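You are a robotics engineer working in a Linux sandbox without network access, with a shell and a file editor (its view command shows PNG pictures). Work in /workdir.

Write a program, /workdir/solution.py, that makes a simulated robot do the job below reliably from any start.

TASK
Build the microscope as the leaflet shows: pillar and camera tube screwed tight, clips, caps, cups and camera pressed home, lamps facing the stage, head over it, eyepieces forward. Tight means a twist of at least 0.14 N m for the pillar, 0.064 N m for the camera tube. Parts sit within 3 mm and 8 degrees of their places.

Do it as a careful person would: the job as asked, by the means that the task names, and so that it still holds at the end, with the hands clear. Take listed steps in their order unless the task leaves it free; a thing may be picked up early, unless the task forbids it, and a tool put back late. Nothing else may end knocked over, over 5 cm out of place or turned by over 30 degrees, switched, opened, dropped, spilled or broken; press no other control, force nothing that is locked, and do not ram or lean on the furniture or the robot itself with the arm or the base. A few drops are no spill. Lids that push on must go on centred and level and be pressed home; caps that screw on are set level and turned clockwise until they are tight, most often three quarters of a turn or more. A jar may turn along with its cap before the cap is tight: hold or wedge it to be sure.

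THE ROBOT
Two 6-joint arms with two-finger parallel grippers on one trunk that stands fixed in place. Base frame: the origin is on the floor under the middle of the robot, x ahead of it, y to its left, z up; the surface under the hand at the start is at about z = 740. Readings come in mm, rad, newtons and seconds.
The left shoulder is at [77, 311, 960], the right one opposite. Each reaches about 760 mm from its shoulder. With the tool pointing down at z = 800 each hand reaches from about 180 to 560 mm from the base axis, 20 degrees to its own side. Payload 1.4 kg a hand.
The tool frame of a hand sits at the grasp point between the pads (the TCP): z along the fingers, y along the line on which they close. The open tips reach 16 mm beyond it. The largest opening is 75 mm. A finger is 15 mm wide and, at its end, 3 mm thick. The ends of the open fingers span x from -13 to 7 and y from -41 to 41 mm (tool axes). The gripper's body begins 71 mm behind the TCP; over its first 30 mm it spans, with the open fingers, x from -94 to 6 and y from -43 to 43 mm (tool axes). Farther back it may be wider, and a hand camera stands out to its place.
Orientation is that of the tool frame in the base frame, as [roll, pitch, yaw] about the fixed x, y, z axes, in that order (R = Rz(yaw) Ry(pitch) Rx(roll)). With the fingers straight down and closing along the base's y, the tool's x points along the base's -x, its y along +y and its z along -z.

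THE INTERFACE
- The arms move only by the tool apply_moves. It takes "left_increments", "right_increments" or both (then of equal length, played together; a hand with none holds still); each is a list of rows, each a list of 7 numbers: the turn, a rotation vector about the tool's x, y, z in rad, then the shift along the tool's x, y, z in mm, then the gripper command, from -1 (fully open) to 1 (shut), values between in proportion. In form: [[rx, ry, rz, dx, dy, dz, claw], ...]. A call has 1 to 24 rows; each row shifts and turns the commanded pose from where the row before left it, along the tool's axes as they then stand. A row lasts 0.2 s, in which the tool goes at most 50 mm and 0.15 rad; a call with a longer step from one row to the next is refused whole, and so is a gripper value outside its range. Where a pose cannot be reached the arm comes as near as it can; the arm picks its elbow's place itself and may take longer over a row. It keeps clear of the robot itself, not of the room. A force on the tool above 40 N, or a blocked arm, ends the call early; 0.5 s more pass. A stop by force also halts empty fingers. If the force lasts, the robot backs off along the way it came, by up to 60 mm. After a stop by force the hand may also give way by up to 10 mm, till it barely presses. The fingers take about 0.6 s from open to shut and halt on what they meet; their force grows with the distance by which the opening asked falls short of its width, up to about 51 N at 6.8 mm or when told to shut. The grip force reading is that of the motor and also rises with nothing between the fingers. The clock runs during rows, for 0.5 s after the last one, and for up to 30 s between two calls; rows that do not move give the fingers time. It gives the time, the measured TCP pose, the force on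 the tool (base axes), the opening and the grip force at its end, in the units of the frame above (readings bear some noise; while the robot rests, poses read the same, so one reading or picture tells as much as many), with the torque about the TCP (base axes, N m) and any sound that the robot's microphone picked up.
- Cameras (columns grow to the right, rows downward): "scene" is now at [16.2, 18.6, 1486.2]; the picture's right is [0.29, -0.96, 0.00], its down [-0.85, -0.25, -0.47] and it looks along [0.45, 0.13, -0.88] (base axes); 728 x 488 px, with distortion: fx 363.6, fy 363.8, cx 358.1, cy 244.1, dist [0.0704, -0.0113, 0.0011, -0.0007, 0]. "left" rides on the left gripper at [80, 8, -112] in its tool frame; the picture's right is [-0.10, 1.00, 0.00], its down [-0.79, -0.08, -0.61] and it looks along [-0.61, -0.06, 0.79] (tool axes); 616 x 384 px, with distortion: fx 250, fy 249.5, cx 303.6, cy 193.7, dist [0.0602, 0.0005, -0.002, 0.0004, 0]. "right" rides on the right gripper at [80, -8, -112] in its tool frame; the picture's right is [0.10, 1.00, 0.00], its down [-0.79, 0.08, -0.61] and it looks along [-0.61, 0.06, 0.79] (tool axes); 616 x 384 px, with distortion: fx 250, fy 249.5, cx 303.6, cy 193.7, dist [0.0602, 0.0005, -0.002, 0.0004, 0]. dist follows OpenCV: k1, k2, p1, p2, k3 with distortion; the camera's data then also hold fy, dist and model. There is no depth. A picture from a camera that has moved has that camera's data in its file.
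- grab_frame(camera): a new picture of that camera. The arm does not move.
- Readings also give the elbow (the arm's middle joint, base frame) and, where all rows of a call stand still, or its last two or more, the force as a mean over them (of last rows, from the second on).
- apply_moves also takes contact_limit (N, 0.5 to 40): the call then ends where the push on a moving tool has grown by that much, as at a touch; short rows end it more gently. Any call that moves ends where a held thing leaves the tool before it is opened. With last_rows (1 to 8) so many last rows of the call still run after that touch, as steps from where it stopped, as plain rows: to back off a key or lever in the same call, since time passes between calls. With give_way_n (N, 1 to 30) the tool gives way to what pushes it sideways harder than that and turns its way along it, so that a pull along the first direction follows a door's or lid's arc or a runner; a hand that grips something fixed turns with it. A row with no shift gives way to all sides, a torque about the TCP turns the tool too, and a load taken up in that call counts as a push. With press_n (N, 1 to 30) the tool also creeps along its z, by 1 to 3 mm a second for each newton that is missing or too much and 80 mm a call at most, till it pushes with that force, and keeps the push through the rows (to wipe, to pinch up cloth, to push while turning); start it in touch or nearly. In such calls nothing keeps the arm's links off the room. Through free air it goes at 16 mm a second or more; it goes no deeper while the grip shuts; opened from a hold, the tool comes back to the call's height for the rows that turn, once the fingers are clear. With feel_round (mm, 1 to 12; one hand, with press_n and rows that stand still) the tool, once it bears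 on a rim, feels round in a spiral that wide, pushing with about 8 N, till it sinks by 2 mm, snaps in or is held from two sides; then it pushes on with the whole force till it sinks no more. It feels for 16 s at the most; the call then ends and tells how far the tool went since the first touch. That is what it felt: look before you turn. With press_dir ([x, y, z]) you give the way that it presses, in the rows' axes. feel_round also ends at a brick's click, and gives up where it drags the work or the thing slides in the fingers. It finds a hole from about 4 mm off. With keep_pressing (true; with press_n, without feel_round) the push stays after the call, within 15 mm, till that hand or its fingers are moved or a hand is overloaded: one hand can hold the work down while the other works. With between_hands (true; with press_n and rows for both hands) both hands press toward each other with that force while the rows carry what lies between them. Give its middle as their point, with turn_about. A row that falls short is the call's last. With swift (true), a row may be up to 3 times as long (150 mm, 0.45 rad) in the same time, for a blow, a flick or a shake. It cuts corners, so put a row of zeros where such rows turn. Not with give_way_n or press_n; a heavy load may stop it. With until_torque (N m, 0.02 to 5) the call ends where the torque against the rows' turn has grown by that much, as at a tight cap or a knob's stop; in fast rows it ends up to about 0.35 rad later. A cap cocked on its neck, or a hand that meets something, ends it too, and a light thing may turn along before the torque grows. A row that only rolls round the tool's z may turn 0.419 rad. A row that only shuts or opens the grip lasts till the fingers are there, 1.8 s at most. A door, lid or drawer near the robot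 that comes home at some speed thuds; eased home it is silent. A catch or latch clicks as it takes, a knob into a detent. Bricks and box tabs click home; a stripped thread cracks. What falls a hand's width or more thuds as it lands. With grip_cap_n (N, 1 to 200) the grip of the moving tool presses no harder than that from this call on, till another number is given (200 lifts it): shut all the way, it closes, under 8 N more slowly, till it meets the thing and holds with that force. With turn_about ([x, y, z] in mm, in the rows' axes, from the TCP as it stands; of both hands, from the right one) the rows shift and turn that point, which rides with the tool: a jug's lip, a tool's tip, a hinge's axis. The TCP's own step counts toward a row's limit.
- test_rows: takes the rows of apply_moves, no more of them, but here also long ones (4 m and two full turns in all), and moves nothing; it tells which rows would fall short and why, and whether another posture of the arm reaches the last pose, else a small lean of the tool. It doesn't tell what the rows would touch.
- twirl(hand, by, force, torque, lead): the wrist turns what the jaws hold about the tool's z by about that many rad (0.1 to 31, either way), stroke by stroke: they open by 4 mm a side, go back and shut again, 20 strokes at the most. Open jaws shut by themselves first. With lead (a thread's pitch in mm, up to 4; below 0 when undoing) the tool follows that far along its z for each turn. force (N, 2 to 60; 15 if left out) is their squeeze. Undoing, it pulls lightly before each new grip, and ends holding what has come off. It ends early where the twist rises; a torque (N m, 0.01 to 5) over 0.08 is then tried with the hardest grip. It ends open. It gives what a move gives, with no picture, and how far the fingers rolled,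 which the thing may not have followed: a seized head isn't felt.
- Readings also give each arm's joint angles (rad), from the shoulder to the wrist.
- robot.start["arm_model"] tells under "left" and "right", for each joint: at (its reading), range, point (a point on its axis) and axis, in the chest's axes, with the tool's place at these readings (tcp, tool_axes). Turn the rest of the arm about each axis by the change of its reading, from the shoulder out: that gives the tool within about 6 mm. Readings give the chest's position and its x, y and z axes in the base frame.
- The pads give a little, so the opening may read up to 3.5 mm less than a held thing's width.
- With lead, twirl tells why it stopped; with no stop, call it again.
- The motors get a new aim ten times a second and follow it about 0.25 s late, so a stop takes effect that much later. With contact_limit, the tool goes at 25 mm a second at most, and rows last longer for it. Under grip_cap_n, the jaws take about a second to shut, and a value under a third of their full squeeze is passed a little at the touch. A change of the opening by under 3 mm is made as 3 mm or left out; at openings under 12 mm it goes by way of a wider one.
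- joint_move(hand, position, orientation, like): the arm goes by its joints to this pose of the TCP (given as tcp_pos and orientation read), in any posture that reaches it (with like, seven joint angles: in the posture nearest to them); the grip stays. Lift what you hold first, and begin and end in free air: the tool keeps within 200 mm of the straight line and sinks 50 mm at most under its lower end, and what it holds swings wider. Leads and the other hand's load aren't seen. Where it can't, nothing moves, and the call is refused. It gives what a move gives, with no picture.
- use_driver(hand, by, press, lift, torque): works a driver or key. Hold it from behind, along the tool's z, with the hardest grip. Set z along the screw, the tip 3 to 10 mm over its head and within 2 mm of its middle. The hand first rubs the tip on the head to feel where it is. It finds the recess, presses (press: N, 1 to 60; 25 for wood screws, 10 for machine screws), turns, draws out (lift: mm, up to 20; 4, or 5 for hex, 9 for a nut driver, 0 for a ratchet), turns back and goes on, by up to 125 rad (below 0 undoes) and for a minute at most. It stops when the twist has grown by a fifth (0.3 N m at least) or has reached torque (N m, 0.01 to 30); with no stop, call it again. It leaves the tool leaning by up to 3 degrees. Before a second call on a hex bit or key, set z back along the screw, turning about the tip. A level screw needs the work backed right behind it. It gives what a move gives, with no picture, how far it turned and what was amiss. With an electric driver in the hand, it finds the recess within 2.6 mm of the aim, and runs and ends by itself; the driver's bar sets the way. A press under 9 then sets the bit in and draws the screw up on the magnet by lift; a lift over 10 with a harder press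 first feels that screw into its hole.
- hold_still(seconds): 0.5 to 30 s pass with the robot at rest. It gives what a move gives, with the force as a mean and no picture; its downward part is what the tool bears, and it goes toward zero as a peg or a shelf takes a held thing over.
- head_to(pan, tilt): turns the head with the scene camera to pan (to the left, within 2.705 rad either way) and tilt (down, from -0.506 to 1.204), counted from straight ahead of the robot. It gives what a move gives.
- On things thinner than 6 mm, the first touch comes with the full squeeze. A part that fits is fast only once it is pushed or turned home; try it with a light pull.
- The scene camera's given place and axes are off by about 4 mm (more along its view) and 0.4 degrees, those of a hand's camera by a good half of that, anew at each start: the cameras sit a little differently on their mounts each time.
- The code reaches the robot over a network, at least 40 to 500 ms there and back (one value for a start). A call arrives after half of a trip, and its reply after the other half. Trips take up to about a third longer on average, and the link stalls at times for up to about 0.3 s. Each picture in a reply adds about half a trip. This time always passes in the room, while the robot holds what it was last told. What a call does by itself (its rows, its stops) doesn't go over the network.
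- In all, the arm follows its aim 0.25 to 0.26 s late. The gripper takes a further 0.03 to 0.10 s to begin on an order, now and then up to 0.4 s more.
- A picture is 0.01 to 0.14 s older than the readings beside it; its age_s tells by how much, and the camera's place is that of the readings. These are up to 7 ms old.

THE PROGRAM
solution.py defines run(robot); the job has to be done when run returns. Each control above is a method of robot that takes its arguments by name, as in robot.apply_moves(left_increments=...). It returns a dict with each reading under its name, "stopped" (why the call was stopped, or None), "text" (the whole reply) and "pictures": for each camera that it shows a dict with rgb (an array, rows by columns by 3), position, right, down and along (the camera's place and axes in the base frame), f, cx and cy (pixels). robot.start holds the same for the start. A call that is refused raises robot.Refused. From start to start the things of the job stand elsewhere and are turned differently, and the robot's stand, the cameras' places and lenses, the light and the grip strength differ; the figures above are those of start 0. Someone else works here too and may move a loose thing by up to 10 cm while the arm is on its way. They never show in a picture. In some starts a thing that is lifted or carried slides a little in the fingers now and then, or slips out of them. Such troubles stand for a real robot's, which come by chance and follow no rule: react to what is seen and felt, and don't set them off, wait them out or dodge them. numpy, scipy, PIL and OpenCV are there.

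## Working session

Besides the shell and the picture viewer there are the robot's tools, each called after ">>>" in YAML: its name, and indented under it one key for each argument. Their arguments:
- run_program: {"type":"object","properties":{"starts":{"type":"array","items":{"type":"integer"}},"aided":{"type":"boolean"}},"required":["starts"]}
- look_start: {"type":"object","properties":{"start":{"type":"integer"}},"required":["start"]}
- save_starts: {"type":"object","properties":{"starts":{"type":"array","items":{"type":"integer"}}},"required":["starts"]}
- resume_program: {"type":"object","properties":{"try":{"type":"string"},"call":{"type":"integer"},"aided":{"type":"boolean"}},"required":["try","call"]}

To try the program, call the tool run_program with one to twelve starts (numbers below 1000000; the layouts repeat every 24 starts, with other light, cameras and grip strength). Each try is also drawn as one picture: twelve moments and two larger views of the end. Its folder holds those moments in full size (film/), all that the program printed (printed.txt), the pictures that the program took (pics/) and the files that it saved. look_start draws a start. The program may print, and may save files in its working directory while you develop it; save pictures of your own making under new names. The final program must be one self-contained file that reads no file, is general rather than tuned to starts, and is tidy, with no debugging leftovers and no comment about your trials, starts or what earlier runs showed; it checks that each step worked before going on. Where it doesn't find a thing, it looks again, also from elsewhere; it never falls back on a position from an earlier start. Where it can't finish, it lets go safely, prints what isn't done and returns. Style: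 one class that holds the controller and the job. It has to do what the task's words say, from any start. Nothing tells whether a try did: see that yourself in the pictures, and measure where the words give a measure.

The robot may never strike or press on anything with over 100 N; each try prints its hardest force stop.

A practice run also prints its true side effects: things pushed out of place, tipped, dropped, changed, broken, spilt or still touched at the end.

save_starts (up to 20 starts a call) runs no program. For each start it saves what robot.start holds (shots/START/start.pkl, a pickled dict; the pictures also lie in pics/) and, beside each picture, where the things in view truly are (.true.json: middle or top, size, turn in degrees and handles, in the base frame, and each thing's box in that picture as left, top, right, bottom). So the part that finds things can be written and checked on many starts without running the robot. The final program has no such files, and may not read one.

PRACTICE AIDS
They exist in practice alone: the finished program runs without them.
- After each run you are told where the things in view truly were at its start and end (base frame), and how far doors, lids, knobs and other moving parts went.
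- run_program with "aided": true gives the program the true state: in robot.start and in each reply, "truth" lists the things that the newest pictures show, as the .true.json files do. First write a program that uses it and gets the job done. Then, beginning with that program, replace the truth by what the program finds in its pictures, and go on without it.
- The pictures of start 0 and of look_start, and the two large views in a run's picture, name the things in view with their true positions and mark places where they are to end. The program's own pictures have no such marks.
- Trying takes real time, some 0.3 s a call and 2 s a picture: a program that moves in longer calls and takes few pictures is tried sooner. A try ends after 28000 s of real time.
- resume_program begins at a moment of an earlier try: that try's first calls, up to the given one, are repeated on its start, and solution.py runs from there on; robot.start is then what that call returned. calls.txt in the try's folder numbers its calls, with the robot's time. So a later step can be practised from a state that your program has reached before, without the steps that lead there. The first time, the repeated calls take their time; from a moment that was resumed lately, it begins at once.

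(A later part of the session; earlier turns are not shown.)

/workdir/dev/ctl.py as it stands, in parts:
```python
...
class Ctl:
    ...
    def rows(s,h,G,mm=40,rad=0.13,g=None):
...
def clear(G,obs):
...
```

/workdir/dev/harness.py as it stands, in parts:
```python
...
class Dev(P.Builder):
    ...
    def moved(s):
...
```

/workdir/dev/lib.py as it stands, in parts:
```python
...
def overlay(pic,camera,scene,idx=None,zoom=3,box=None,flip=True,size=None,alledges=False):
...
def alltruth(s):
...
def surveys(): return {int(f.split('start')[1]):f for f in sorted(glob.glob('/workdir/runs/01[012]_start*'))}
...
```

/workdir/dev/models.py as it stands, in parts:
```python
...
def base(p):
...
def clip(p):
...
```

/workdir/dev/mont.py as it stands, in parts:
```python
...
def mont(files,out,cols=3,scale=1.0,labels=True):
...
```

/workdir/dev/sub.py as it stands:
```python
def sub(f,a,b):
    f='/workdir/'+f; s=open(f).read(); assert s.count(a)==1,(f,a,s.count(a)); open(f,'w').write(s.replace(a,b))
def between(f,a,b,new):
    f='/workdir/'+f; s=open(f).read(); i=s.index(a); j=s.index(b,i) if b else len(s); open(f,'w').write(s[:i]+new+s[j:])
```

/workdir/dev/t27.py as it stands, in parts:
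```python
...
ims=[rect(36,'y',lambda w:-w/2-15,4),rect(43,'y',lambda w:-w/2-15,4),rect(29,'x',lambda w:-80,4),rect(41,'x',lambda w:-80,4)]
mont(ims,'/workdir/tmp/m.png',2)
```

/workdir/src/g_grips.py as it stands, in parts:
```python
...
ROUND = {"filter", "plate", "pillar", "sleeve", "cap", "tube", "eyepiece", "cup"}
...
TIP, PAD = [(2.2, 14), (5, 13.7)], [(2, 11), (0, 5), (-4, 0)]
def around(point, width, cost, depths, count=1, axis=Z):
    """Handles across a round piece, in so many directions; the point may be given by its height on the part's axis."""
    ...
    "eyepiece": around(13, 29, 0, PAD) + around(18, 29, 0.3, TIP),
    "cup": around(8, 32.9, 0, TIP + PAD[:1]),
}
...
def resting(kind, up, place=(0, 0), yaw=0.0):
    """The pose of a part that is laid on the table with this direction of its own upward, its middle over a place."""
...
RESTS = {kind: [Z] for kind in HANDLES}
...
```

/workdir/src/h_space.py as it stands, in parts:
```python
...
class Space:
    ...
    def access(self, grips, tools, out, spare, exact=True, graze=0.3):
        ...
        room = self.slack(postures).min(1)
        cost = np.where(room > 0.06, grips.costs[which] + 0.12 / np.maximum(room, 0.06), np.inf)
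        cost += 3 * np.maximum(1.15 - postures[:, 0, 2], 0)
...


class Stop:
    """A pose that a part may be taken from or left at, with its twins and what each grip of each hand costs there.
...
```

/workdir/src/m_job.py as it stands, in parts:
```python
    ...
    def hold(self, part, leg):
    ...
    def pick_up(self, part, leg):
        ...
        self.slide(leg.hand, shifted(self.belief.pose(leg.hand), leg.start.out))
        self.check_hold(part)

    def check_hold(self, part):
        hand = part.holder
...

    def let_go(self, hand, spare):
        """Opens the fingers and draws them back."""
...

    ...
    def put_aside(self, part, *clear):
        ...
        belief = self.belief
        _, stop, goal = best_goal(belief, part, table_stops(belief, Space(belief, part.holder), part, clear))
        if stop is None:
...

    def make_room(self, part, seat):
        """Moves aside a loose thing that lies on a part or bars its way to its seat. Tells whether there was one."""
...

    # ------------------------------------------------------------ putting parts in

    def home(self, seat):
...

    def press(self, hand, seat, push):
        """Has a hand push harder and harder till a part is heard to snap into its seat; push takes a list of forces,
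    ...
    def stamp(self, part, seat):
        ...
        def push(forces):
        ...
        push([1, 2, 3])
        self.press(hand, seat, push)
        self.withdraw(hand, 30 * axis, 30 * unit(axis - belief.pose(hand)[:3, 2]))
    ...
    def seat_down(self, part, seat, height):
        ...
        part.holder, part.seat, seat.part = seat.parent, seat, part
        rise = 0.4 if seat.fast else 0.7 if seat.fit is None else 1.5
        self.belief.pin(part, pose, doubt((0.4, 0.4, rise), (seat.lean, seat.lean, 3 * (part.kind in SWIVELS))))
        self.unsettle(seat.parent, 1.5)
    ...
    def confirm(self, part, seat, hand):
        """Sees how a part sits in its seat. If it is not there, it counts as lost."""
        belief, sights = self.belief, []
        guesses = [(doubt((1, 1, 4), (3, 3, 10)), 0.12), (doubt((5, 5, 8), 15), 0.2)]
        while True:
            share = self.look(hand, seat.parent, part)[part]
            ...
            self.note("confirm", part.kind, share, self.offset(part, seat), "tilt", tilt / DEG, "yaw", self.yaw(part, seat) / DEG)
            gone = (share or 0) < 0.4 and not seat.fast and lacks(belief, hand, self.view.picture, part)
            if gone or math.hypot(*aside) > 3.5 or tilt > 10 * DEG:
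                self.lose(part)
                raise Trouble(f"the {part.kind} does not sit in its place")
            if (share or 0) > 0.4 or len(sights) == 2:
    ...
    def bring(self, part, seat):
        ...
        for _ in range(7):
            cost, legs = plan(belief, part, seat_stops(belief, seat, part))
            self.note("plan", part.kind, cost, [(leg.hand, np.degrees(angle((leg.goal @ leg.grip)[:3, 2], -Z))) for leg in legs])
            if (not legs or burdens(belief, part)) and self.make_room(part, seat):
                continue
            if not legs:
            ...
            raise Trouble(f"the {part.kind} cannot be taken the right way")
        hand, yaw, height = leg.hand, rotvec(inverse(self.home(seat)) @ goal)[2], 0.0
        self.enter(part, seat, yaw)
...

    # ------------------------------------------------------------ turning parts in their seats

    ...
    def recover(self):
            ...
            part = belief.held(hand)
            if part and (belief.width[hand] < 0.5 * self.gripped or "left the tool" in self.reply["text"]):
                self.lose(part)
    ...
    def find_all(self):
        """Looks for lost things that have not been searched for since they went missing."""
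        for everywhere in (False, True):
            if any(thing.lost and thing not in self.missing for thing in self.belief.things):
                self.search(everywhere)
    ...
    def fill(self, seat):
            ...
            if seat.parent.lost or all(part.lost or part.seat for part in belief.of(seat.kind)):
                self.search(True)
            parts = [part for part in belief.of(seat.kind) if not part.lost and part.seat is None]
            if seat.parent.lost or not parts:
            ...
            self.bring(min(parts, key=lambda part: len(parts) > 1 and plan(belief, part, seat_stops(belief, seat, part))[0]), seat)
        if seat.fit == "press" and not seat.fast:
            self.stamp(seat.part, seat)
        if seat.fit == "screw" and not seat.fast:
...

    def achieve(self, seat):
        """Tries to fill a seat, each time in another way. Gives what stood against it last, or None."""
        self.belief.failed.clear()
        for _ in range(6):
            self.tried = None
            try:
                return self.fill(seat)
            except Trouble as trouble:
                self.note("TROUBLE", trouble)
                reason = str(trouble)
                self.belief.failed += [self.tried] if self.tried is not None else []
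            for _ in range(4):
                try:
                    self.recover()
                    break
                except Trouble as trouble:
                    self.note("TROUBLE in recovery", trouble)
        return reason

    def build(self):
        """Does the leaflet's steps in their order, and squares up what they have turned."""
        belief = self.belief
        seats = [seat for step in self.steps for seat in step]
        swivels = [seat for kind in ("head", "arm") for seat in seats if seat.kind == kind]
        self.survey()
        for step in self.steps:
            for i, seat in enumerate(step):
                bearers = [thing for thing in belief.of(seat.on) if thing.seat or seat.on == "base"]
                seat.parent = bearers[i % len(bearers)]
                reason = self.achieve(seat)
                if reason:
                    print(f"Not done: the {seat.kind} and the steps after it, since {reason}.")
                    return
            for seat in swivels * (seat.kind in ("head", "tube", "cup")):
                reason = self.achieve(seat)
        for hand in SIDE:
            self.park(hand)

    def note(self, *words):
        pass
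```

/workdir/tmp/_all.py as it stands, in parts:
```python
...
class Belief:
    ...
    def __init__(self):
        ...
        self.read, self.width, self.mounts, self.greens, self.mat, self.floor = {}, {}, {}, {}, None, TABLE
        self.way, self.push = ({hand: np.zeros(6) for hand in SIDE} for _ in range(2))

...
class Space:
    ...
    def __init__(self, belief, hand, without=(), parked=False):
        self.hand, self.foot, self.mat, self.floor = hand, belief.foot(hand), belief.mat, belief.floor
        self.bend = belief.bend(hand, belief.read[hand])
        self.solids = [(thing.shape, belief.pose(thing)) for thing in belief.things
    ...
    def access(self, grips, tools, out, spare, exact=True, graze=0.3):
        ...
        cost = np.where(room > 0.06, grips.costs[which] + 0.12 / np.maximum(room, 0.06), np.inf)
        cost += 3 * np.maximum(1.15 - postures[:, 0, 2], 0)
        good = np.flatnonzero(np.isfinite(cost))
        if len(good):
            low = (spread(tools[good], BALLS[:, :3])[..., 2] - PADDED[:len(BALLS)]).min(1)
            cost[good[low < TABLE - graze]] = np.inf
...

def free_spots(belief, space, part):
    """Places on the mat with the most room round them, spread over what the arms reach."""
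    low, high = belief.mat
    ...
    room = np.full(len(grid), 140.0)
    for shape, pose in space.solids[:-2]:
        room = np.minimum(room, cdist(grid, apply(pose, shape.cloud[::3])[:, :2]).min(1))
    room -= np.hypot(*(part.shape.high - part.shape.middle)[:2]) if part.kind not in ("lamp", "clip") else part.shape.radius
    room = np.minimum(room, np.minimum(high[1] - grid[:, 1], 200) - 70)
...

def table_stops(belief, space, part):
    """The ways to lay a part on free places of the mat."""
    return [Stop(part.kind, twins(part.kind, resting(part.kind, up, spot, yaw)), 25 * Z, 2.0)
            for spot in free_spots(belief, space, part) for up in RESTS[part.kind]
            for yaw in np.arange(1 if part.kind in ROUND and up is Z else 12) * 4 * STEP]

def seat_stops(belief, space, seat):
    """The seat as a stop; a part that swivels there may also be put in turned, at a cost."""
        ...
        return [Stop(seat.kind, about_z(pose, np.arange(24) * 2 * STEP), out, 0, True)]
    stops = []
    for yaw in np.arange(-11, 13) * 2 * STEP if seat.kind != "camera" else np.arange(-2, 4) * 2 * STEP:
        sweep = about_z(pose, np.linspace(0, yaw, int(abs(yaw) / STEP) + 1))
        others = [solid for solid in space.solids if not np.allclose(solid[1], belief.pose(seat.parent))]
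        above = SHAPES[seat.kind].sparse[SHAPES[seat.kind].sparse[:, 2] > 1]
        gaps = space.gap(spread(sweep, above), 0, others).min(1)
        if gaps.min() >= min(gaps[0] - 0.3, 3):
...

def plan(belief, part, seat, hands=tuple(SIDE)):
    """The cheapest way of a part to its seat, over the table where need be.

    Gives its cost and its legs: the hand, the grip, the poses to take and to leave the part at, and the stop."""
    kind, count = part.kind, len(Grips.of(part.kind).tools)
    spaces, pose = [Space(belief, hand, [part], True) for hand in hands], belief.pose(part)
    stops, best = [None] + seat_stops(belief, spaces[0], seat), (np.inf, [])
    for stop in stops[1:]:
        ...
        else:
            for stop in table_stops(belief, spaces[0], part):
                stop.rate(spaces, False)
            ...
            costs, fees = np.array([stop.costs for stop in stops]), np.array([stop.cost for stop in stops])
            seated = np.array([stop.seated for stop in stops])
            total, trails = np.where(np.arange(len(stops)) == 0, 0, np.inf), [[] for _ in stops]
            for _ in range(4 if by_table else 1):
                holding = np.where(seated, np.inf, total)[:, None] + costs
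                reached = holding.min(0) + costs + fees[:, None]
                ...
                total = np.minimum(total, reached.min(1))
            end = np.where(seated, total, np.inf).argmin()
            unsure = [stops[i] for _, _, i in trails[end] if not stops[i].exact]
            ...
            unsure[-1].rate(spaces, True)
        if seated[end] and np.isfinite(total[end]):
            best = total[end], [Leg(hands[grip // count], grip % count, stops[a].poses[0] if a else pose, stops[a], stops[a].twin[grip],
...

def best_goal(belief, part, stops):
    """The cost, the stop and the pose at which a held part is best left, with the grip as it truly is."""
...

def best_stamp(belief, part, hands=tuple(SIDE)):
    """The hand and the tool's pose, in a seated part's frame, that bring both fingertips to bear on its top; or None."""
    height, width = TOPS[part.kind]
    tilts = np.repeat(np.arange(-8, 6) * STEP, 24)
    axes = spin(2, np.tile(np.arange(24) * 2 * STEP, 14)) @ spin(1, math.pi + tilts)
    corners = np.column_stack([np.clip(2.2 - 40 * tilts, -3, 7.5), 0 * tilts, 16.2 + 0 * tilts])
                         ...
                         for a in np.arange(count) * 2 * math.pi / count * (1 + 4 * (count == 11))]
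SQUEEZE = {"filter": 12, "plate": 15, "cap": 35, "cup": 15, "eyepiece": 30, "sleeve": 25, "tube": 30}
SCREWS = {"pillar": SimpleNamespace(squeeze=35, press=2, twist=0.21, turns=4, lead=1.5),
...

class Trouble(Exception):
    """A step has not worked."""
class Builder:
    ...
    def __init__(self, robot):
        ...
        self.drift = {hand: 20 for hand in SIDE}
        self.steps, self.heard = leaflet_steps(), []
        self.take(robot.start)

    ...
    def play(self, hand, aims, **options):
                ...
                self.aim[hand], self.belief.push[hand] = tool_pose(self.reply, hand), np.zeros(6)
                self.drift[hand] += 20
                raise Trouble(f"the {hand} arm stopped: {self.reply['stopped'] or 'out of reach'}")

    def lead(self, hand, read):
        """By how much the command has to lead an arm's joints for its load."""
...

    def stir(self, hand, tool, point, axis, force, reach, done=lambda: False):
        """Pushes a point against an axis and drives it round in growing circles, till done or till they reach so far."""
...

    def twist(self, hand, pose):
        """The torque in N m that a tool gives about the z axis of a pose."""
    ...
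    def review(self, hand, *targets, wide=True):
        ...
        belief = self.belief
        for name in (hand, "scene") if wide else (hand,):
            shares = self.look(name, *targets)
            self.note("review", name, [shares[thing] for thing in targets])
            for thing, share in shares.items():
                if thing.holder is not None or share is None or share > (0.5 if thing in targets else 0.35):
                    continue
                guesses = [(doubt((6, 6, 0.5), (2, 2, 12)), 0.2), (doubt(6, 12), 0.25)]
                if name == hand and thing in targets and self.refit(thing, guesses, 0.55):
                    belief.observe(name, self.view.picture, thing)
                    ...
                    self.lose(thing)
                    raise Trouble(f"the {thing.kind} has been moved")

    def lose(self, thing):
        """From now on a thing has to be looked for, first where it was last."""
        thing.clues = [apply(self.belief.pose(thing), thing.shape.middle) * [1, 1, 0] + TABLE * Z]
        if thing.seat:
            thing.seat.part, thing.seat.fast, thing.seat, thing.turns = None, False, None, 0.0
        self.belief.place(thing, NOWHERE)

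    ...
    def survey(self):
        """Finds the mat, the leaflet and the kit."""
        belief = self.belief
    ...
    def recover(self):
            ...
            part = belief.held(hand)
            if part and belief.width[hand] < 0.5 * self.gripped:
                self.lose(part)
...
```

```bash
cd /workdir/dev; cat > /tmp/e1.py <<'EOF'
from sub import *
H='src/h_space.py'; M='src/m_job.py'; K='src/k_control.py'; L='src/l_seeing.py'
sub(H,'''        self.hand, self.foot, self.mat, self.floor = hand, belief.foot(hand), belief.mat, belief.floor
''','''        self.hand, self.foot, self.mat, self.floor, self.failed = hand, belief.foot(hand), belief.mat, belief.floor, belief.failed
''')
sub(H,'''        cost += 3 * np.maximum(1.15 - postures[:, 0, 2], 0)
''','''        cost += 3 * np.maximum(1.15 - postures[:, 0, 2], 0)
        for failed in self.failed:
            cost += 3 * np.maximum(1 - np.linalg.norm((tools - failed) * [1, 1, 1, 0.02], axis=(1, 2)), 0)
''')
sub(H,'''def free_spots(belief, space, part):
    """Places on the mat with the most room round them, spread over what the arms reach."""''','''def free_spots(belief, part, clear):
    """Places on the mat with the most room round them, spread over what the arms reach and away from points to keep clear."""''')
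sub(H,'''    for shape, pose in space.solids[:-2]:
        room = np.minimum(room, cdist(grid, apply(pose, shape.cloud[::3])[:, :2]).min(1))
''','''    for thing in belief.things:
        if thing is not part:
            room = np.minimum(room, cdist(grid, apply(belief.pose(thing), thing.shape.cloud[::3])[:, :2]).min(1))
    for point in clear:
        room[np.linalg.norm(grid - point[:2], axis=1) < 150] = 0
''')
sub(H,'def table_stops(belief, space, part):','def table_stops(belief, part, clear=()):')
sub(H,'free_spots(belief, space, part) for up','free_spots(belief, part, clear) for up')
sub(H,'def seat_stops(belief, space, seat):','def seat_stops(belief, part, seat):')
sub(H,'''    stops = []
    for yaw in np.arange(-11''','''    stops, space = [], Space(belief, "left", [part, seat.parent], True)
    for yaw in np.arange(-11''')
sub(H,'''        others = [solid for solid in space.solids if not np.allclose(solid[1], belief.pose(seat.parent))]
''','')
sub(H,'space.gap(spread(sweep, above), 0, others)','space.gap(spread(sweep, above), 0)')
sub(H,'np.arange(-2, 4) * 2 * STEP','np.arange(4) * 2 * STEP')
sub(H,'''def plan(belief, part, seat, hands=tuple(SIDE)):
    """The cheapest way of a part to its seat, over the table where need be.

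    Gives its cost and its legs: the hand, the grip, the poses to take and to leave the part at, and the stop."""''','''def plan(belief, part, goals, hands=tuple(SIDE)):
    """The cheapest way of a part to one of these stops, over the table where need be. Gives its cost and its legs."""''')
sub(H,'[None] + seat_stops(belief, spaces[0], seat), (np.inf, [])','[None] + goals, (np.inf, [])')
sub(H,'table_stops(belief, spaces[0], part)','table_stops(belief, part)')
sub(H,'seated = np.array([stop.seated for stop in stops])','final = np.array([stop in goals for stop in stops])')
sub(H,'np.where(seated, np.inf, total)','np.where(final, np.inf, total)')
sub(H,'np.where(seated, total, np.inf)','np.where(final, total, np.inf)')
sub(H,'if seated[end] and','if final[end] and')
sub(H,'''def best_goal(''','''def neighbours(belief, part):
    """The loose parts within a gripper's width of a part, nearest first, and those of them that lie in its way up."""
    gaps, upon, pose = {}, [], belief.pose(part)
    for thing in belief.of(*HANDLES):
        if thing is not part and thing.holder is None and not thing.lost:
            cloud = apply(thing.pose, thing.shape.cloud)
            gaps[thing] = part.shape.distance(apply(inverse(pose), cloud)).min()
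            if gaps[thing] < 20 and any(part.shape.distance(apply(inverse(pose), cloud - h * Z)).min() < min(gaps[thing], 0) - 1
                                        for h in range(2, 22, 2)):
                upon.append(thing)
    return sorted((thing for thing in gaps if gaps[thing] < 100), key=gaps.get), upon


def best_goal(''')
sub(H,'''/ count



def best_stamp''','''/ count


def best_stamp''')
sub('src/f_belief.py','''        self.way, self.push = (''','''        self.failed = []
        self.way, self.push = (''')
sub(M,'table_stops(belief, Space(belief, part.holder), part, clear)','table_stops(belief, part, clear)')
between(M,'    def make_room(','    # ------------------------------------------------------------ putting','''    def make_room(self, part, things):
        """Moves the first of these things that a hand can take away from a part. Tells whether there was one."""
        spot = apply(self.belief.pose(part), part.shape.middle)
        for thing in things:
            _, legs = plan(self.belief, thing, table_stops(self.belief, thing, [spot]))
            self.note("room", thing.kind, len(legs))
            if legs:
                self.pick_up(thing, legs[0])
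                self.put_aside(thing, spot)
                return True
        return False

''')
sub(M,'''            if (not legs or burdens(belief, part)) and self.make_room(part, seat):
''','''            near, upon = neighbours(belief, part)
            if self.make_room(part, upon if legs else near):
''')
s=open('/workdir/'+M).read().replace('seat_stops(belief, seat, part)','seat_stops(belief, part, seat)'); open('/workdir/'+M,'w').write(s)
between(M,'    def check_hold(','    def let_go','''    def check_hold(self, part, *others, wide=False):
        """Sees that a part is still in the hand and how it sits there, and that these other things have not moved."""
        hand = part.holder
        share = self.review(hand, part, *others, wide=wide)
        self.note("held", share, self.belief.width[hand])
        if self.belief.width[hand] < 0.5 * self.gripped:
            raise Trouble(f"the {part.kind} has slipped out")

''')
sub(M,'''        self.check_hold(part)
        self.review(hand)
''','''        self.check_hold(part, wide=True)
''')
sub(M,'''        self.check_hold(part)
        self.review(hand, seat.parent)
''','''        self.check_hold(part, seat.parent)
''')
sub(L,'''        for name in (hand, "scene") if wide else (hand,):
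            shares = self.look(name, *targets)
''','''        for name in ("scene", hand) if wide else (hand,):
            shares = self.look(name, *targets * (name == hand))
''')
sub(L,'''                if thing.holder is not None or share is None or share > (0.5 if thing in targets else 0.35):
                    continue
''','''                close = name == hand and thing in targets
                if thing.holder is not None or share is None or share > (0.5 if close else 0.35):
                    continue
''')
sub(L,'if name == hand and thing in targets and self.refit','if close and self.refit')
sub(L,'''                    raise Trouble(f"the {thing.kind} has been moved")
''','''                    raise Trouble(f"the {thing.kind} has been moved")
        return shares[targets[0]]
''')
sub(L,'''        self.search(True)
''','')
sub(L,'"""Finds the mat, the leaflet and the kit."""','"""Parks the arms and finds the mat and the leaflet."""')
sub(L,'''        if thing.seat:
            thing.seat.part, thing.seat.fast, thing.seat, thing.turns = None, False, None, 0.0
        self.belief.place''','''        self.belief.place''')
sub(M,'''        guesses = [(doubt((1, 1, 4), (3, 3, 10)), 0.12), (doubt((5, 5, 8), 15), 0.2)]
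''','''        perched = seat.entry < 12 and not seat.fast
        guesses = [(doubt((1, 1, 4), (3, 3, 10)), 0.12)] + [(doubt((5, 5, 8), 15), 0.2)] * perched
''')
sub(M,'''            gone = (share or 0) < 0.4 and not seat.fast and lacks(belief, hand, self.view.picture, part)
            if gone or math.hypot(*aside) > 3.5 or tilt > 10 * DEG:
                self.lose(part)
                raise''','''            gone = (share or 0) < 0.4 and perched and lacks(belief, hand, self.view.picture, part)
            if gone or (perched and (math.hypot(*aside) > 3.5 or tilt > 10 * DEG)):
                belief.hand_over(part, None)
                seat.part, part.seat, part.turns = None, None, 0.0
                if gone:
                    self.lose(part)
                raise''')
sub(M,'"""Sees how a part sits in its seat. If it is not there, it counts as lost."""','"""Sees how a part sits in its seat. If it has slid off or fallen, it counts as loose again."""')
between(M,'        hand, yaw, height = leg.hand, rotvec','    # ------------------------------------------------------------ turning','''        yaw = rotvec(inverse(self.home(seat)) @ goal)[2]
        self.enter(part, seat, yaw)
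        self.finish(part, seat, yaw)

    def finish(self, part, seat, yaw):
        """Takes a held part that has entered its seat as far in as it goes, and leaves it there."""
        hand, height = part.holder, 1.5 * (seat.fit == "press")
        with contextlib.suppress(Trouble):
            self.park(OTHER[hand])
            if seat.fit == "press":
                self.press(seat, lambda forces: self.push(part, seat, forces))
            elif seat.fit == "screw":
                height = SCREWS[part.kind].turns * SCREWS[part.kind].lead
                self.push(part, seat, [4, 4, 2, 0])
            elif not seat.drop:
                height = self.lower(part, seat, yaw)
        self.seat_down(part, seat, 0 if seat.fast or (seat.fit is None and height < 2.5) else height)
        self.let_go(hand, 7)
        self.confirm(part, seat, hand)

''')
sub(M,'def press(self, hand, seat, push):','def press(self, seat, push):')
sub(M,'self.press(hand, seat, push)','self.press(seat, push)')
sub(M,'''        rise = 0.4 if seat.fast else 0.7 if seat.fit is None else 1.5
''','''        rise = 0.4 if seat.fast else 0.7 if height == 0 else 1.5
''')
sub(M,'''belief.width[hand] < 0.5 * self.gripped or "left the tool" in self.reply["text"]):''','''belief.width[hand] < 0.5 * self.gripped):''')
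sub(M,'if part and (belief.width[hand] < 0.5 * self.gripped):','if part and belief.width[hand] < 0.5 * self.gripped:')
sub(M,'''        for everywhere in (False, True):
            if any(thing.lost and thing not in self.missing for thing in self.belief.things):''','''        for everywhere in (False, True, True):
            if any(thing.lost and thing not in self.missing and (everywhere or thing.clues) for thing in self.belief.things):''')
sub(M,'''        if seat.fit == "press" and not seat.fast:
            self.stamp''','''        if seat.fit is None and not seat.drop and self.offset(seat.part, seat)[2] > 2.5:
            self.hold(seat.part, self.take_to_turn(seat.part, STEP)[0])
            self.finish(seat.part, seat, None)
            raise Trouble(f"the {seat.kind} sticks on its way in")
        if seat.fit == "press" and not seat.fast:
            self.stamp''')
between(M,'    def achieve(','    def note(','''    def achieve(self, seat):
        """Tries to fill a seat, each time in another way. Gives what stood against it last, or None."""
        self.belief.failed.clear()
        for _ in range(6):
            self.tried = None
            try:
                return self.fill(seat)
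            except self.setbacks as setback:
                self.note("TROUBLE", setback)
                reason = str(setback)
                self.belief.failed += [] if self.tried is None else [self.tried]
            for _ in range(4):
                try:
                    self.recover()
                    break
                except self.setbacks as setback:
                    self.note("TROUBLE in recovery", setback)
        return reason

    def inspect(self):
        """Sees from both sides how the parts that swivel have come to stand."""
        belief = self.belief
        for part in belief.of(*SWIVELS):
            self.unsettle(part, 2)
        for hand in SIDE:
            self.park(OTHER[hand])
            for kind, rises in (("head", (40, 80)), ("lamp", (25, 50))):
                part = max(belief.of(kind), key=lambda part: SIDE[hand] * belief.pose(part)[1, 3])
                if self.vantage(hand, apply(belief.pose(part), part.shape.middle), 220, rises) is not None:
                    self.look(hand)
        self.note("inspected", [(part.kind, self.yaw(part, part.seat) / DEG) for part in belief.of(*SWIVELS)])

    def build(self):
        """Does the leaflet's steps in their order, and squares up what they have turned."""
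        belief, seats = self.belief, [seat for step in self.steps for seat in step]
        self.survey()
        for step in self.steps:
            for i, seat in enumerate(step):
                bearers = [thing for thing in belief.of(seat.on) if thing.seat or seat.on == "base"]
                seat.parent = bearers[i % len(bearers)]
                reason = self.achieve(seat)
                if reason:
                    return print(f"Not done: the {seat.kind} and the steps after it, since {reason}.")
            if step[0].kind == "cup":
                with contextlib.suppress(*self.setbacks):
                    self.inspect()
            for seat in reversed(seats) if step[0].kind in ("tube", "cup") else ():
                if seat.part and seat.kind in SWIVELS and self.achieve(seat):
                    print(f"Not done: the {seat.kind} does not face quite the right way.")
        with contextlib.suppress(*self.setbacks):
            self.recover()

''')
sub(K,'''        self.steps, self.heard = leaflet_steps(), []
''','''        self.steps, self.heard, self.missing = leaflet_steps(), [], []
        self.random, self.setbacks = np.random.default_rng(0), (Trouble, robot.Refused, np.linalg.LinAlgError)
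''')
sub(K,'''                self.drift[hand] += 20
''','''                self.drift[hand] += 20
                if "left the tool" in self.reply["text"]:
                    self.gripped = np.inf
''')
between(K,'    def stir(','    def twist(','')
between(K,'SQUEEZE =','class Trouble','''SQUEEZE = {"filter": 12, "plate": 15, "cap": 35, "cup": 28, "eyepiece": 30, "sleeve": 25, "tube": 30}
SCREWS = {"pillar": SimpleNamespace(squeeze=35, press=2, twist=0.21, strokes=1, turns=4, lead=1.5, last=200 * DEG),
          "tube": SimpleNamespace(squeeze=16, press=6, twist=0.15, strokes=2, turns=3, lead=1.0, last=50 * DEG)}
ASKEW = {"clip": 4 * DEG, "lamp": 4 * DEG, "arm": 0.9 * DEG, "head": 2 * DEG, "camera": 5.5 * DEG}


''')
EOF
python /tmp/e1.py
cat >> ../src/m_job.py <<'EOF'


def run(robot):
    Builder(robot).build()
EOF
OMP_NUM_THREADS=1 python -c "from lib import *"; python -m pyflakes ../tmp/_all.py 2>&1 | head; cat t21.py
```

```text
python3.13: No module named pyflakes
import os
from lib import *
for k in HANDLES: t0=time.time(); print(k,len(Grips.of(k).tools),'%.1fs'%(time.time()-t0),end='; ')
for s in map(int,sys.argv[1:]):
    B=true_belief(s); base=[t for t in B.things if t.kind=='base'][0]; t0=time.time(); line=[]
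    while sum(t.kind=='cup' for t in B.things)<2: B.add('cup',resting('cup',Z,free_spots(B,Space(B,'left'),Thing('cup',np.eye(4)))[4]),doubt(1,1))
    done=[base]
    for group in leaflet_steps():
        for i,seat in enumerate(group):
            ps=[t for t in done if t.kind==seat.on]; seat.parent=ps[i%len(ps)]
            c=[t for t in B.things if t.kind==seat.kind and t not in done]
            if not c: line.append(seat.kind+' ?'); B.add(seat.kind,seat.pose,doubt(1,1)); part=B.things[-1]
            else:
                part=c[0]; cost,legs=plan(B,part,seat); S=B.pose(seat.parent)@seat.pose
                def d(l): return l.hand[0].upper()+'%d>%d'%tuple(np.degrees(np.arccos(-p[2,2].clip(-1,1)))+.5 for p in ((part.pose if l is legs[0] else l.start.poses[0])@l.take,l.goal@l.grip))
                if cost>float(os.environ.get('OVER',9.5)): line.append('%s %s %.0f '%(seat.kind[:4],part.pose[:2,3].round().astype(int),cost)+','.join(map(d,legs))+(' y%d'%round(np.degrees(rotvec(inverse(S)@legs[-1].end.poses[0])[2])) if legs and legs[-1].end.cost else ''))
            part.holder,part.pose=seat.parent,seat.pose.copy(); done.append(part)
    print('\n%d (%d,%d) %.0fs: '%(s,*base.pose[:2,3],time.time()-t0)+' | '.join(line),flush=True)Traceback (most recent call last):
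  File "/tmp/e1.py", line 1, in <module>
    from sub import *
ModuleNotFoundError: No module named 'sub'
```

```bash
cd /workdir/dev; python - < /tmp/e1.py; cat >> lib.py <<'EOF'

def found_belief(s):
    B=Belief(); pic=Picture([e for e in pickle.load(open(surveys()[s]+'/log.pkl','rb')) if 'pic' in e][0]['pic']); B.mat=find_mat(pic,pic.read)[0]
    for h in SIDE: B.take_reading(h,PARK.copy(),75)
    for t,(k,p) in zip(B.things,pickle.load(open(f'/workdir/tmp/found_{s}.pkl','rb'))): B.place(t,p,doubt(1,1))
    return B
EOF
cat > t21.py <<'EOF'
import os
from lib import *
cv2.setNumThreads(1)
for s in map(int,sys.argv[1:]):
    B=found_belief(s); base=B.of('base')[0]; t0=time.time(); line=[]; done=[base]
    for group in leaflet_steps():
        for i,seat in enumerate(group):
            ps=[t for t in done if t.kind==seat.on]; seat.parent=ps[i%len(ps)]
            c=[t for t in B.of(seat.kind) if t not in done]; c.sort(key=lambda t:t.lost); part=c[0]
            if part.lost: line.append(seat.kind+' ?')
            else:
                cost,legs=plan(B,part,seat_stops(B,part,seat)); S=B.pose(seat.parent)@seat.pose; near,upon=neighbours(B,part)
                def d(l): return l.hand[0].upper()+'%d>%d'%tuple(np.degrees(np.arccos(-p[2,2].clip(-1,1)))+.5 for p in ((part.pose if l is legs[0] else l.start.poses[0])@l.take,l.goal@l.grip))
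                if upon or cost>float(os.environ.get('OVER',11)): line.append('%s %s %.0f '%(seat.kind[:4],part.pose[:2,3].round().astype(int),cost)+','.join(map(d,legs))+(' y%d'%round(np.degrees(rotvec(inverse(S)@legs[-1].end.poses[0])[2])) if legs and legs[-1].end.cost else '')+(' UPON %s'%[t.kind for t in upon] if upon else '')+(' near %s'%[t.kind for t in near] if not legs else ''))
            part.holder,part.pose,part.seat=seat.parent,seat.pose.copy(),seat; done.append(part)
    print('%d (%d,%d) %.0fs: '%(s,*base.pose[:2,3],time.time()-t0)+' | '.join(line),flush=True)
EOF
export OMP_NUM_THREADS=1; (python t21.py 0 1 2 3 4 5 6 7 8 9 10 11 > ../tmp/r1.txt 2>&1 & python t21.py 12 13 14 15 16 17 18 19 20 21 22 23 > ../tmp/r2.txt 2>&1; wait); cat ../tmp/r1.txt ../tmp/r2.txt
```

```text
0 (455,130) 18s: clip [223 581] 11 L31>60 y165
1 (473,37) 11s: 
2 (468,-19) 9s: 
3 (458,44) 11s: 
4 (664,7) 8s: lamp [515 348] 12 L47>68 y135 | arm [660 328] 16 L45>45,L15>15,R60>60 y-45
5 (600,158) 7s: 
6 (535,40) 8s: clip [ 744 -333] inf  UPON ['head'] near ['head'] | head [ 713 -290] inf  near []
7 (492,-14) 9s: 
8 (535,135) 7s: clip [479 507] inf  near ['sleeve'] | clip ?
9 (467,85) 17s: clip [657 478] 14 L37>38,R30>60 y-15
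10 (524,17) 9s: 
11 (545,55) 13s: head [ 676 -139] inf  near []
12 (478,106) 17s: lamp [691 243] 15 L44>42,R53>38 y90 | cup [ 753 -239] inf  near []
13 (602,167) 7s: clip [479 578] 12 L40>39,L30>60 y105 | cup [ 473 -293] inf  near []
14 (507,49) 10s: clip [676 174] 12 L43>43,R30>60 y-15
15 (519,138) 13s: 
16 (541,63) 15s: clip [433 493] inf  near ['lamp'] | lamp [630 539] inf  near ['sleeve', 'lamp'] | lamp [519 528] 13 L2>5,R30>60 y15 | head [ 742 -160] inf  near []
17 (509,153) 9s: clip [624 606] inf  near ['sleeve'] | lamp ?
18 (548,132) 7s: cup [ 769 -217] inf  near []
19 (443,131) 10s: head [660 -70] 11 R62>97 y-150
20 (459,-6) 13s: lamp [647 290] 11 L38>38,L30>60 y135
21 (505,39) 9s: 
22 (487,69) 11s: 
23 (486,184) 8s: 
```

```bash
cd /workdir/dev; cat > t37.py <<'EOF'
"crops round places: S:x,y"
from lib import *
ims=[]
for a in sys.argv[1:]:
    s,xy=a.split(':'); s=int(s); p=np.array([*map(float,xy.split(',')),750]); E=[e for e in pickle.load(open(surveys()[s]+'/log.pkl','rb')) if 'pic' in e]; best=[]
    for e in E:
        pic=Picture(e['pic']); m=apply(inverse(pic.read),p); u=pic.project(m)
        if m[2]>30 and pic.contains(u,25): best.append((pic.lens[0,0]/np.linalg.norm(m),pic,u,e['cam']))
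    best.sort(key=lambda b:-b[0])
    for sh,pic,u,cam in best[:1]+[b for b in best if b[3]=='scene'][:1]:
        r=110*sh; im=overlay(pic,pic.read,[],[],125/r,(u[0]-r,u[1]-r,u[0]+r,u[1]+r),flip=cam!='scene'); cv2.putText(im,a,(3,14),0,0.5,(0,255,255)); ims.append(im)
mont(ims,'/workdir/tmp/m.png',6)
EOF
python t37.py 6:713,-290 11:676,-139 16:742,-160 12:753,-239 18:769,-217 13:473,-293 16:630,539 16:433,493 17:624,606
```

```text
(no output)
```

View /workdir/tmp/m.png

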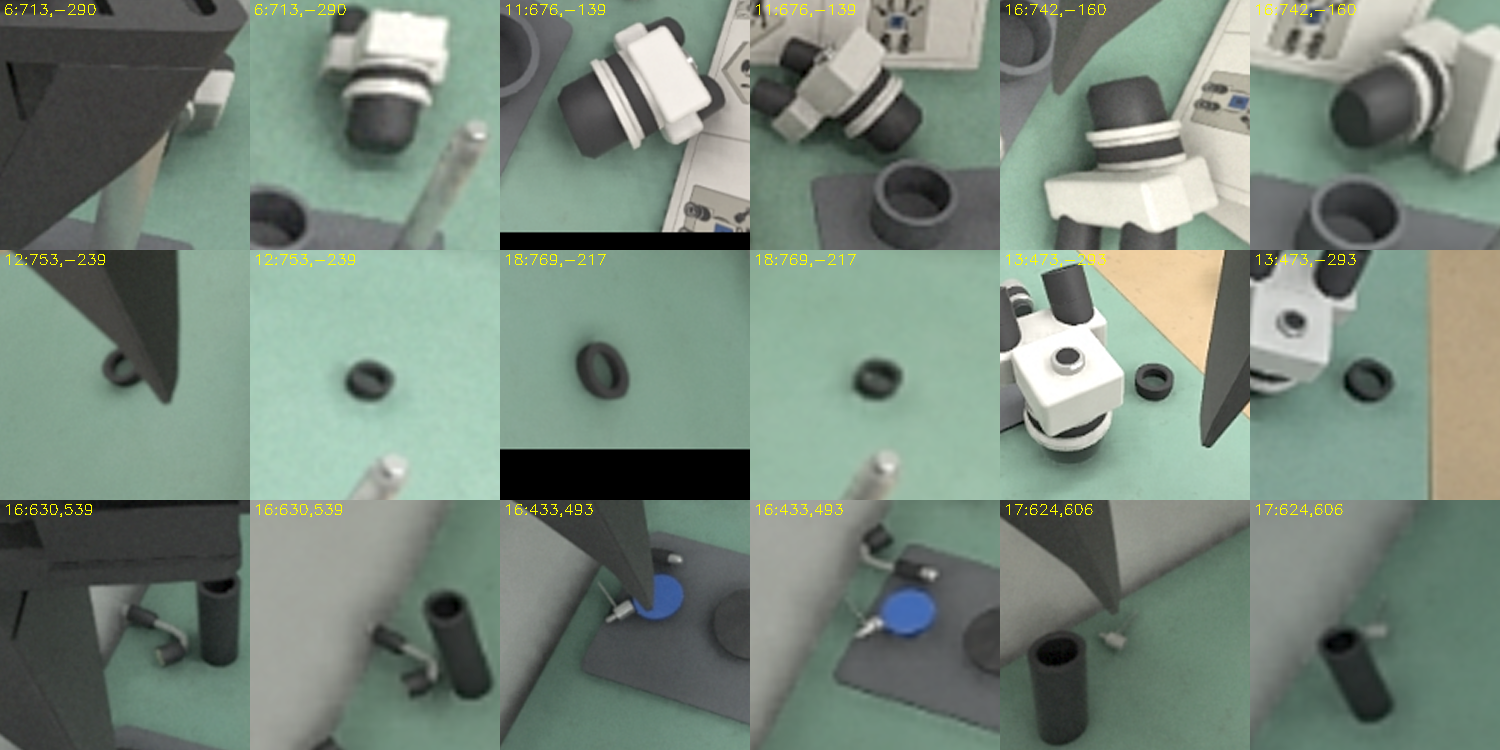

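```bash
cd /workdir/dev; cat > t38.py <<'EOF'
from lib import *
def diag(B,part,pose,out,spare,top=8):
    g=Grips.of(part.kind); T=(twins(part.kind,pose)[:,None]@g.tools); gi=np.tile(np.arange(len(g.tools)),len(T)); T=T.reshape(-1,4,4); rows=[]
    for h in SIDE:
        sp=Space(B,h,[part],True); st=np.stack([T,T@frame(-35*Z),frames(T[:,:3,3]+out,T[:,:3,:3])],1); Q=sp.postures(st); sl=sp.slack(Q).min(1)
        k=np.flatnonzero((sl>-0.25)&(T[:,2,2]<0.5))
        if not len(k): continue
        c=[sp.clearance(Q[k,i],np.minimum(g.widths[gi[k]]+spare,75)) for i in range(3)]; tips=np.min([x[0] for x in c],0); rest=np.min([x[1] for x in c],0)
        for j,i in enumerate(k): rows.append((min(sl[i]-0.06,(tips[j]+1.2)/60,(rest[j]+0.7)/60),h,sl[i],tips[j],rest[j],np.degrees(np.arccos(-T[i,2,2])),g.points[gi[i]].round(),Q[i,0].round(2)))
    rows.sort(key=lambda r:-r[0])
    for r in rows[:top]: print('   %.2f %s slack %.2f tips %.1f rest %.1f tilt %.0f'%r[:6],*r[6:])
def upto(s,kind,n=0):
    B=found_belief(s); done=[B.of('base')[0]]
    for group in leaflet_steps():
        for i,seat in enumerate(group):
            ps=[t for t in done if t.kind==seat.on]; seat.parent=ps[i%len(ps)]; c=[t for t in B.of(seat.kind) if t not in done]; c.sort(key=lambda t:t.lost); part=c[0]
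            if seat.kind==kind and i==n: return B,part,seat
            part.holder,part.pose,part.seat=seat.parent,seat.pose.copy(),seat; done.append(part)
if __name__=='__main__':
  for a in sys.argv[1:]:
    s,k,n=a.split(':'); B,p,seat=upto(int(s),k,int(n[0])); print(a,B.pose(p)[:3,3].round(),B.pose(p)[:3,2].round(2))
    if n.endswith('s'): S=B.pose(seat.parent)@seat.pose; print(S[:3,3]); diag(B,p,S,S[:3,2]*(seat.entry+12),7,4)
    else: diag(B,p,B.pose(p),25*Z,14,4)
EOF
python t38.py 12:cup:0 12:cup:1 18:cup:0 18:cup:1 13:cup:0s 13:cup:1s 6:head:0 11:head:0 16:head:0
```

```text
12:cup:0 [ 753. -239.  740.] [-0.    0.01  1.  ]
   -0.03 right slack 0.13 tips 0.5 rest -2.7 tilt 53 [0. 0. 8.] [ 0.06  1.42  0.65  0.16 -0.12 -0.11]
   -0.09 right slack 0.13 tips 0.6 rest -6.3 tilt 53 [0. 0. 8.] [0.12 1.42 0.65 0.16 0.13 0.08]
   -0.10 right slack -0.04 tips 1.2 rest -4.3 tilt 53 [0. 0. 8.] [0.16 1.61 0.24 0.42 0.37 0.28]
   -0.10 right slack -0.04 tips 7.3 rest 2.4 tilt 52 [0. 0. 8.] [ 0.02  1.61  0.22  0.43 -0.36 -0.31]
12:cup:1 [ 544. -283.  740.] [0.01 0.   1.  ]
   0.10 right slack 0.25 tips 5.1 rest 30.0 tilt 1 [0. 0. 8.] [-0.06  1.    1.22  0.93  0.    1.81]
   0.10 right slack 0.22 tips 5.1 rest 29.3 tilt 1 [0. 0. 8.] [ 0.12  1.15  0.93  1.07  0.   -1.16]
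   0.10 right slack 0.29 tips 5.0 rest 30.0 tilt 1 [0. 0. 8.] [-0.06  1.06  1.11  0.98  0.    1.54]
   0.10 right slack 0.27 tips 5.0 rest 30.0 tilt 1 [0. 0. 8.] [ 0.13  1.08  1.06  1.01  0.   -1.41]
18:cup:0 [ 769. -217.  740.] [-0.02  0.03  1.  ]
   -0.13 right slack -0.07 tips 21.1 rest 15.3 tilt 54 [0. 0. 8.] [ 0.12  1.62  0.16  0.34  0.01 -0.03]
   -0.16 right slack -0.10 tips 21.7 rest -1.9 tilt 60 [0. 0. 8.] [ 0.01  1.64  0.09  0.3  -0.53 -0.38]
   -0.17 right slack -0.11 tips 17.7 rest -5.8 tilt 60 [0. 0. 8.] [ 0.01  1.65  0.07  0.29 -0.53 -0.38]
   -0.17 right slack -0.11 tips 21.1 rest 9.5 tilt 54 [0. 0. 8.] [0.17 1.62 0.04 0.36 0.26 0.16]
18:cup:1 [ 576. -302.  740.] [0. 0. 1.]
   0.11 right slack 0.20 tips 5.6 rest 6.8 tilt 0 [0. 0. 8.] [ 0.09  1.17  0.88  1.09  0.   -1.7 ]
   0.11 right slack 0.20 tips 5.3 rest 8.4 tilt 0 [0. 0. 8.] [ 0.09  1.17  0.88  1.09  0.   -1.7 ]
   0.11 right slack 0.24 tips 5.2 rest 22.4 tilt 15 [0. 0. 8.] [-0.    1.12  0.97  0.82 -0.12 -0.47]
   0.11 right slack 0.18 tips 5.1 rest 11.8 tilt 15 [0. 0. 8.] [-0.    1.19  0.82  1.08  0.26  1.34]
13:cup:0s [ 300. -145.  740.] [0.02 0.01 1.  ]
[595.42  65.34 960.38]
   0.16 right slack 0.48 tips 8.4 rest 18.9 tilt 89 [0. 0. 8.] [ 0.78  0.8   1.54 -0.75  0.86  0.52]
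   0.16 left slack 0.61 tips 8.4 rest 18.5 tilt 76 [0. 0. 8.] [-0.41  0.44  1.9  -0.52  0.14  0.41]
   0.16 left slack 0.63 tips 8.4 rest 18.9 tilt 82 [0. 0. 8.] [-0.51  0.48  1.96 -0.73 -0.2   0.43]
   0.16 right slack 0.34 tips 8.4 rest 18.9 tilt 96 [0. 0. 8.] [ 0.72  0.8   1.72 -1.09  0.57  0.45]
13:cup:1s [ 473. -293.  740.] [-0.02  0.02  1.  ]
[650.21  76.94 960.37]
   0.16 right slack 0.30 tips 8.2 rest 14.4 tilt 71 [0. 0. 8.] [ 0.56  0.87  1.1  -0.06  0.14  0.61]
   0.16 right slack 0.27 tips 8.2 rest 11.8 tilt 71 [0. 0. 8.] [ 0.48  0.91  1.03 -0.04 -0.21  0.46]
   0.14 left slack 0.29 tips 7.5 rest 10.0 tilt 77 [0. 0. 8.] [-0.6   0.88  1.14 -0.08 -0.91  0.24]
   0.14 right slack 0.36 tips 7.5 rest 10.0 tilt 77 [0. 0. 8.] [ 0.59  0.84  1.25 -0.29  0.24  0.59]
6:head:0 [ 713. -290.  774.] [ 0.87 -0.12  0.47]
   0.28 right slack 0.34 tips 30.0 rest 22.0 tilt 66 [ 0. 18. 48.] [ 0.04  1.11  1.19 -0.3   0.15  0.08]
   0.27 right slack 0.33 tips 30.0 rest 17.7 tilt 66 [ 0. 18. 48.] [ 0.04  1.14  1.15 -0.29  0.15  0.08]
   0.22 right slack 0.28 tips 30.0 rest 27.3 tilt 58 [ 0.  6. 38.] [ 0.04  1.16  1.03 -0.06  0.14  0.1 ]
   0.21 right slack 0.34 tips 30.0 rest 12.1 tilt 58 [ 0.  0. 17.] [ 0.04  1.13  1.18 -0.17  0.14  0.1 ]
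11:head:0 [ 676. -139.  777.] [0.43 0.76 0.48]
   0.17 right slack 0.23 tips 30.0 rest 24.0 tilt 66 [ 0. 18. 48.] [ 0.12  1.2   0.93  0.08 -0.82 -0.51]
   0.16 right slack 0.22 tips 30.0 rest 19.8 tilt 66 [ 0. 18. 48.] [ 0.12  1.23  0.9   0.08 -0.82 -0.5 ]
   0.16 right slack 0.22 tips 30.0 rest 13.5 tilt 66 [ 0.  6. 48.] [ 0.13  1.24  0.9   0.07 -0.82 -0.5 ]
   0.16 right slack 0.25 tips 30.0 rest 8.7 tilt 66 [ 0.  6. 38.] [ 0.11  1.22  0.95  0.04 -0.83 -0.51]
16:head:0 [ 742. -160.  775.] [ 0.7  -0.72 -0.  ]
   0.32 right slack 0.38 tips 30.0 rest 23.9 tilt 77 [-28. -50.  72.] [ 0.04  1.23  1.29 -0.72  0.08  1.36]
   0.30 right slack 0.36 tips 30.0 rest 21.6 tilt 77 [-28. -50.  72.] [ 0.04  1.26  1.24 -0.7   0.08  1.36]
   0.30 right slack 0.36 tips 30.0 rest 26.4 tilt 76 [-28. -50.  72.] [ 0.    1.24  1.23 -0.65 -0.09  1.35]
   0.28 right slack 0.34 tips 30.0 rest 24.7 tilt 76 [-28. -50.  72.] [ 0.    1.27  1.19 -0.63 -0.09  1.35]
```

```bash
cd /workdir/dev; python - <<'EOF'
from lib import *
for s in range(24):
    B=found_belief(s); b=B.of('base')[0]; t=[x for x in alltruth(s) if x['name']=='microscope base'][0]
    print(s,np.round(np.degrees(rotvec(b.pose)[2])),t['yaw'],(b.pose[:2,3]-t['centre'][:2]).round(),end=' | ')
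EOF
python t37.py 13:602,167 4:657,7
```

```text
0 -91.0 -91.0 [0. 1.] | 1 -85.0 -85.0 [-4.  5.] | 2 -88.0 -88.0 [ 3. -2.] | 3 -96.0 -95.0 [11.  1.] | 4 -176.0 -176.0 [ 7. -9.] | 5 -98.0 -98.0 [7. 0.] | 6 -86.0 -87.0 [5. 7.] | 7 -92.0 -92.0 [ 5. -4.] | 8 -88.0 -88.0 [4. 1.] | 9 -86.0 -86.0 [ 4. -3.] | 10 -91.0 -91.0 [10.  5.] | 11 -83.0 -83.0 [13. -0.] | 12 -82.0 -82.0 [8. 3.] | 13 12.0 12.0 [4. 2.] | 14 -90.0 -90.0 [ 8. -0.] | 15 -91.0 -91.0 [-1.  5.] | 16 -85.0 -86.0 [ 2. -3.] | 17 -91.0 -90.0 [12. -3.] | 18 -88.0 -88.0 [10. -1.] | 19 -92.0 -92.0 [-0. -5.] | 20 -74.0 -74.0 [ 0. -4.] | 21 -96.0 -96.0 [ 1. -6.] | 22 -88.0 -88.0 [11.  5.] | 23 -87.0 -86.0 [ 0. -5.] | 
```

View /workdir/tmp/m.png

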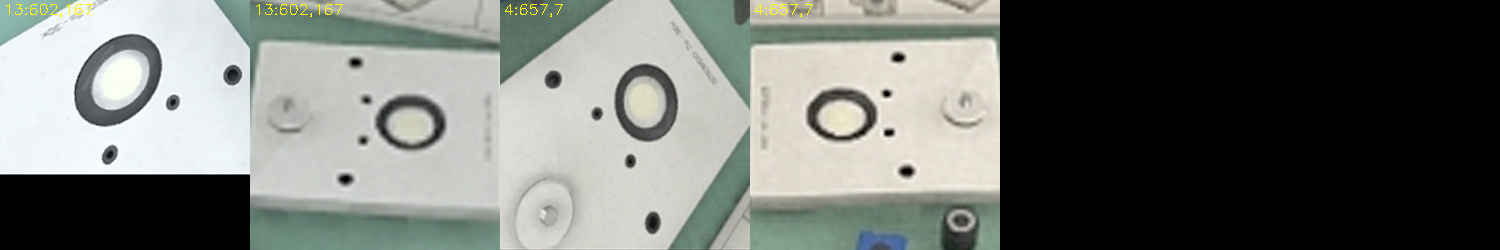

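```bash
cd /workdir/dev; python - <<'EOF'
from sub import *
H='src/h_space.py'; M='src/m_job.py'; G='src/g_grips.py'
sub(G,'"cup": around(8, 32.9, 0, TIP + PAD[:1]),','"cup": around(8, 32.9, 0, TIP + PAD[:1]) + around(9.5, 32.9, 2, [(2.2, 19)]) + around(8.5, 32.9, 4, [(2.2, 23)]),')
sub(H,'np.where(room > 0.06, grips.costs[which] + 0.12 / np.maximum(room, 0.06), np.inf)','np.where(room > 0.01, grips.costs[which] + 0.12 / np.maximum(room, 0.01), np.inf)')
between(H,'def table_stops(','def seat_stops(','''def table_stops(belief, part, clear=()):
    """The ways to lay a part on free places of the mat: as is usual for it, or as it was found."""
    ups = RESTS[part.kind] + [part.found] * all(angle(resting(part.kind, up)[2, :3], part.found) > 0.5 for up in RESTS[part.kind])
    ups = ups[:len(RESTS[part.kind])] if part.kind in ROUND else ups
    return [Stop(part.kind, twins(part.kind, resting(part.kind, up, spot, yaw)), 25 * Z, 2.0)
            for spot in free_spots(belief, part, clear) for up in ups
            for yaw in np.arange(1 if part.kind in ROUND and up is Z else 12) * 4 * STEP]


''')
EOF
grep -n "thing.clues, thing.sure = " ../src/i_finder.py
```

```text
263:    thing.clues, thing.sure = [result[3] for result in results], merit > 1.1 and counted > 2.2
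```

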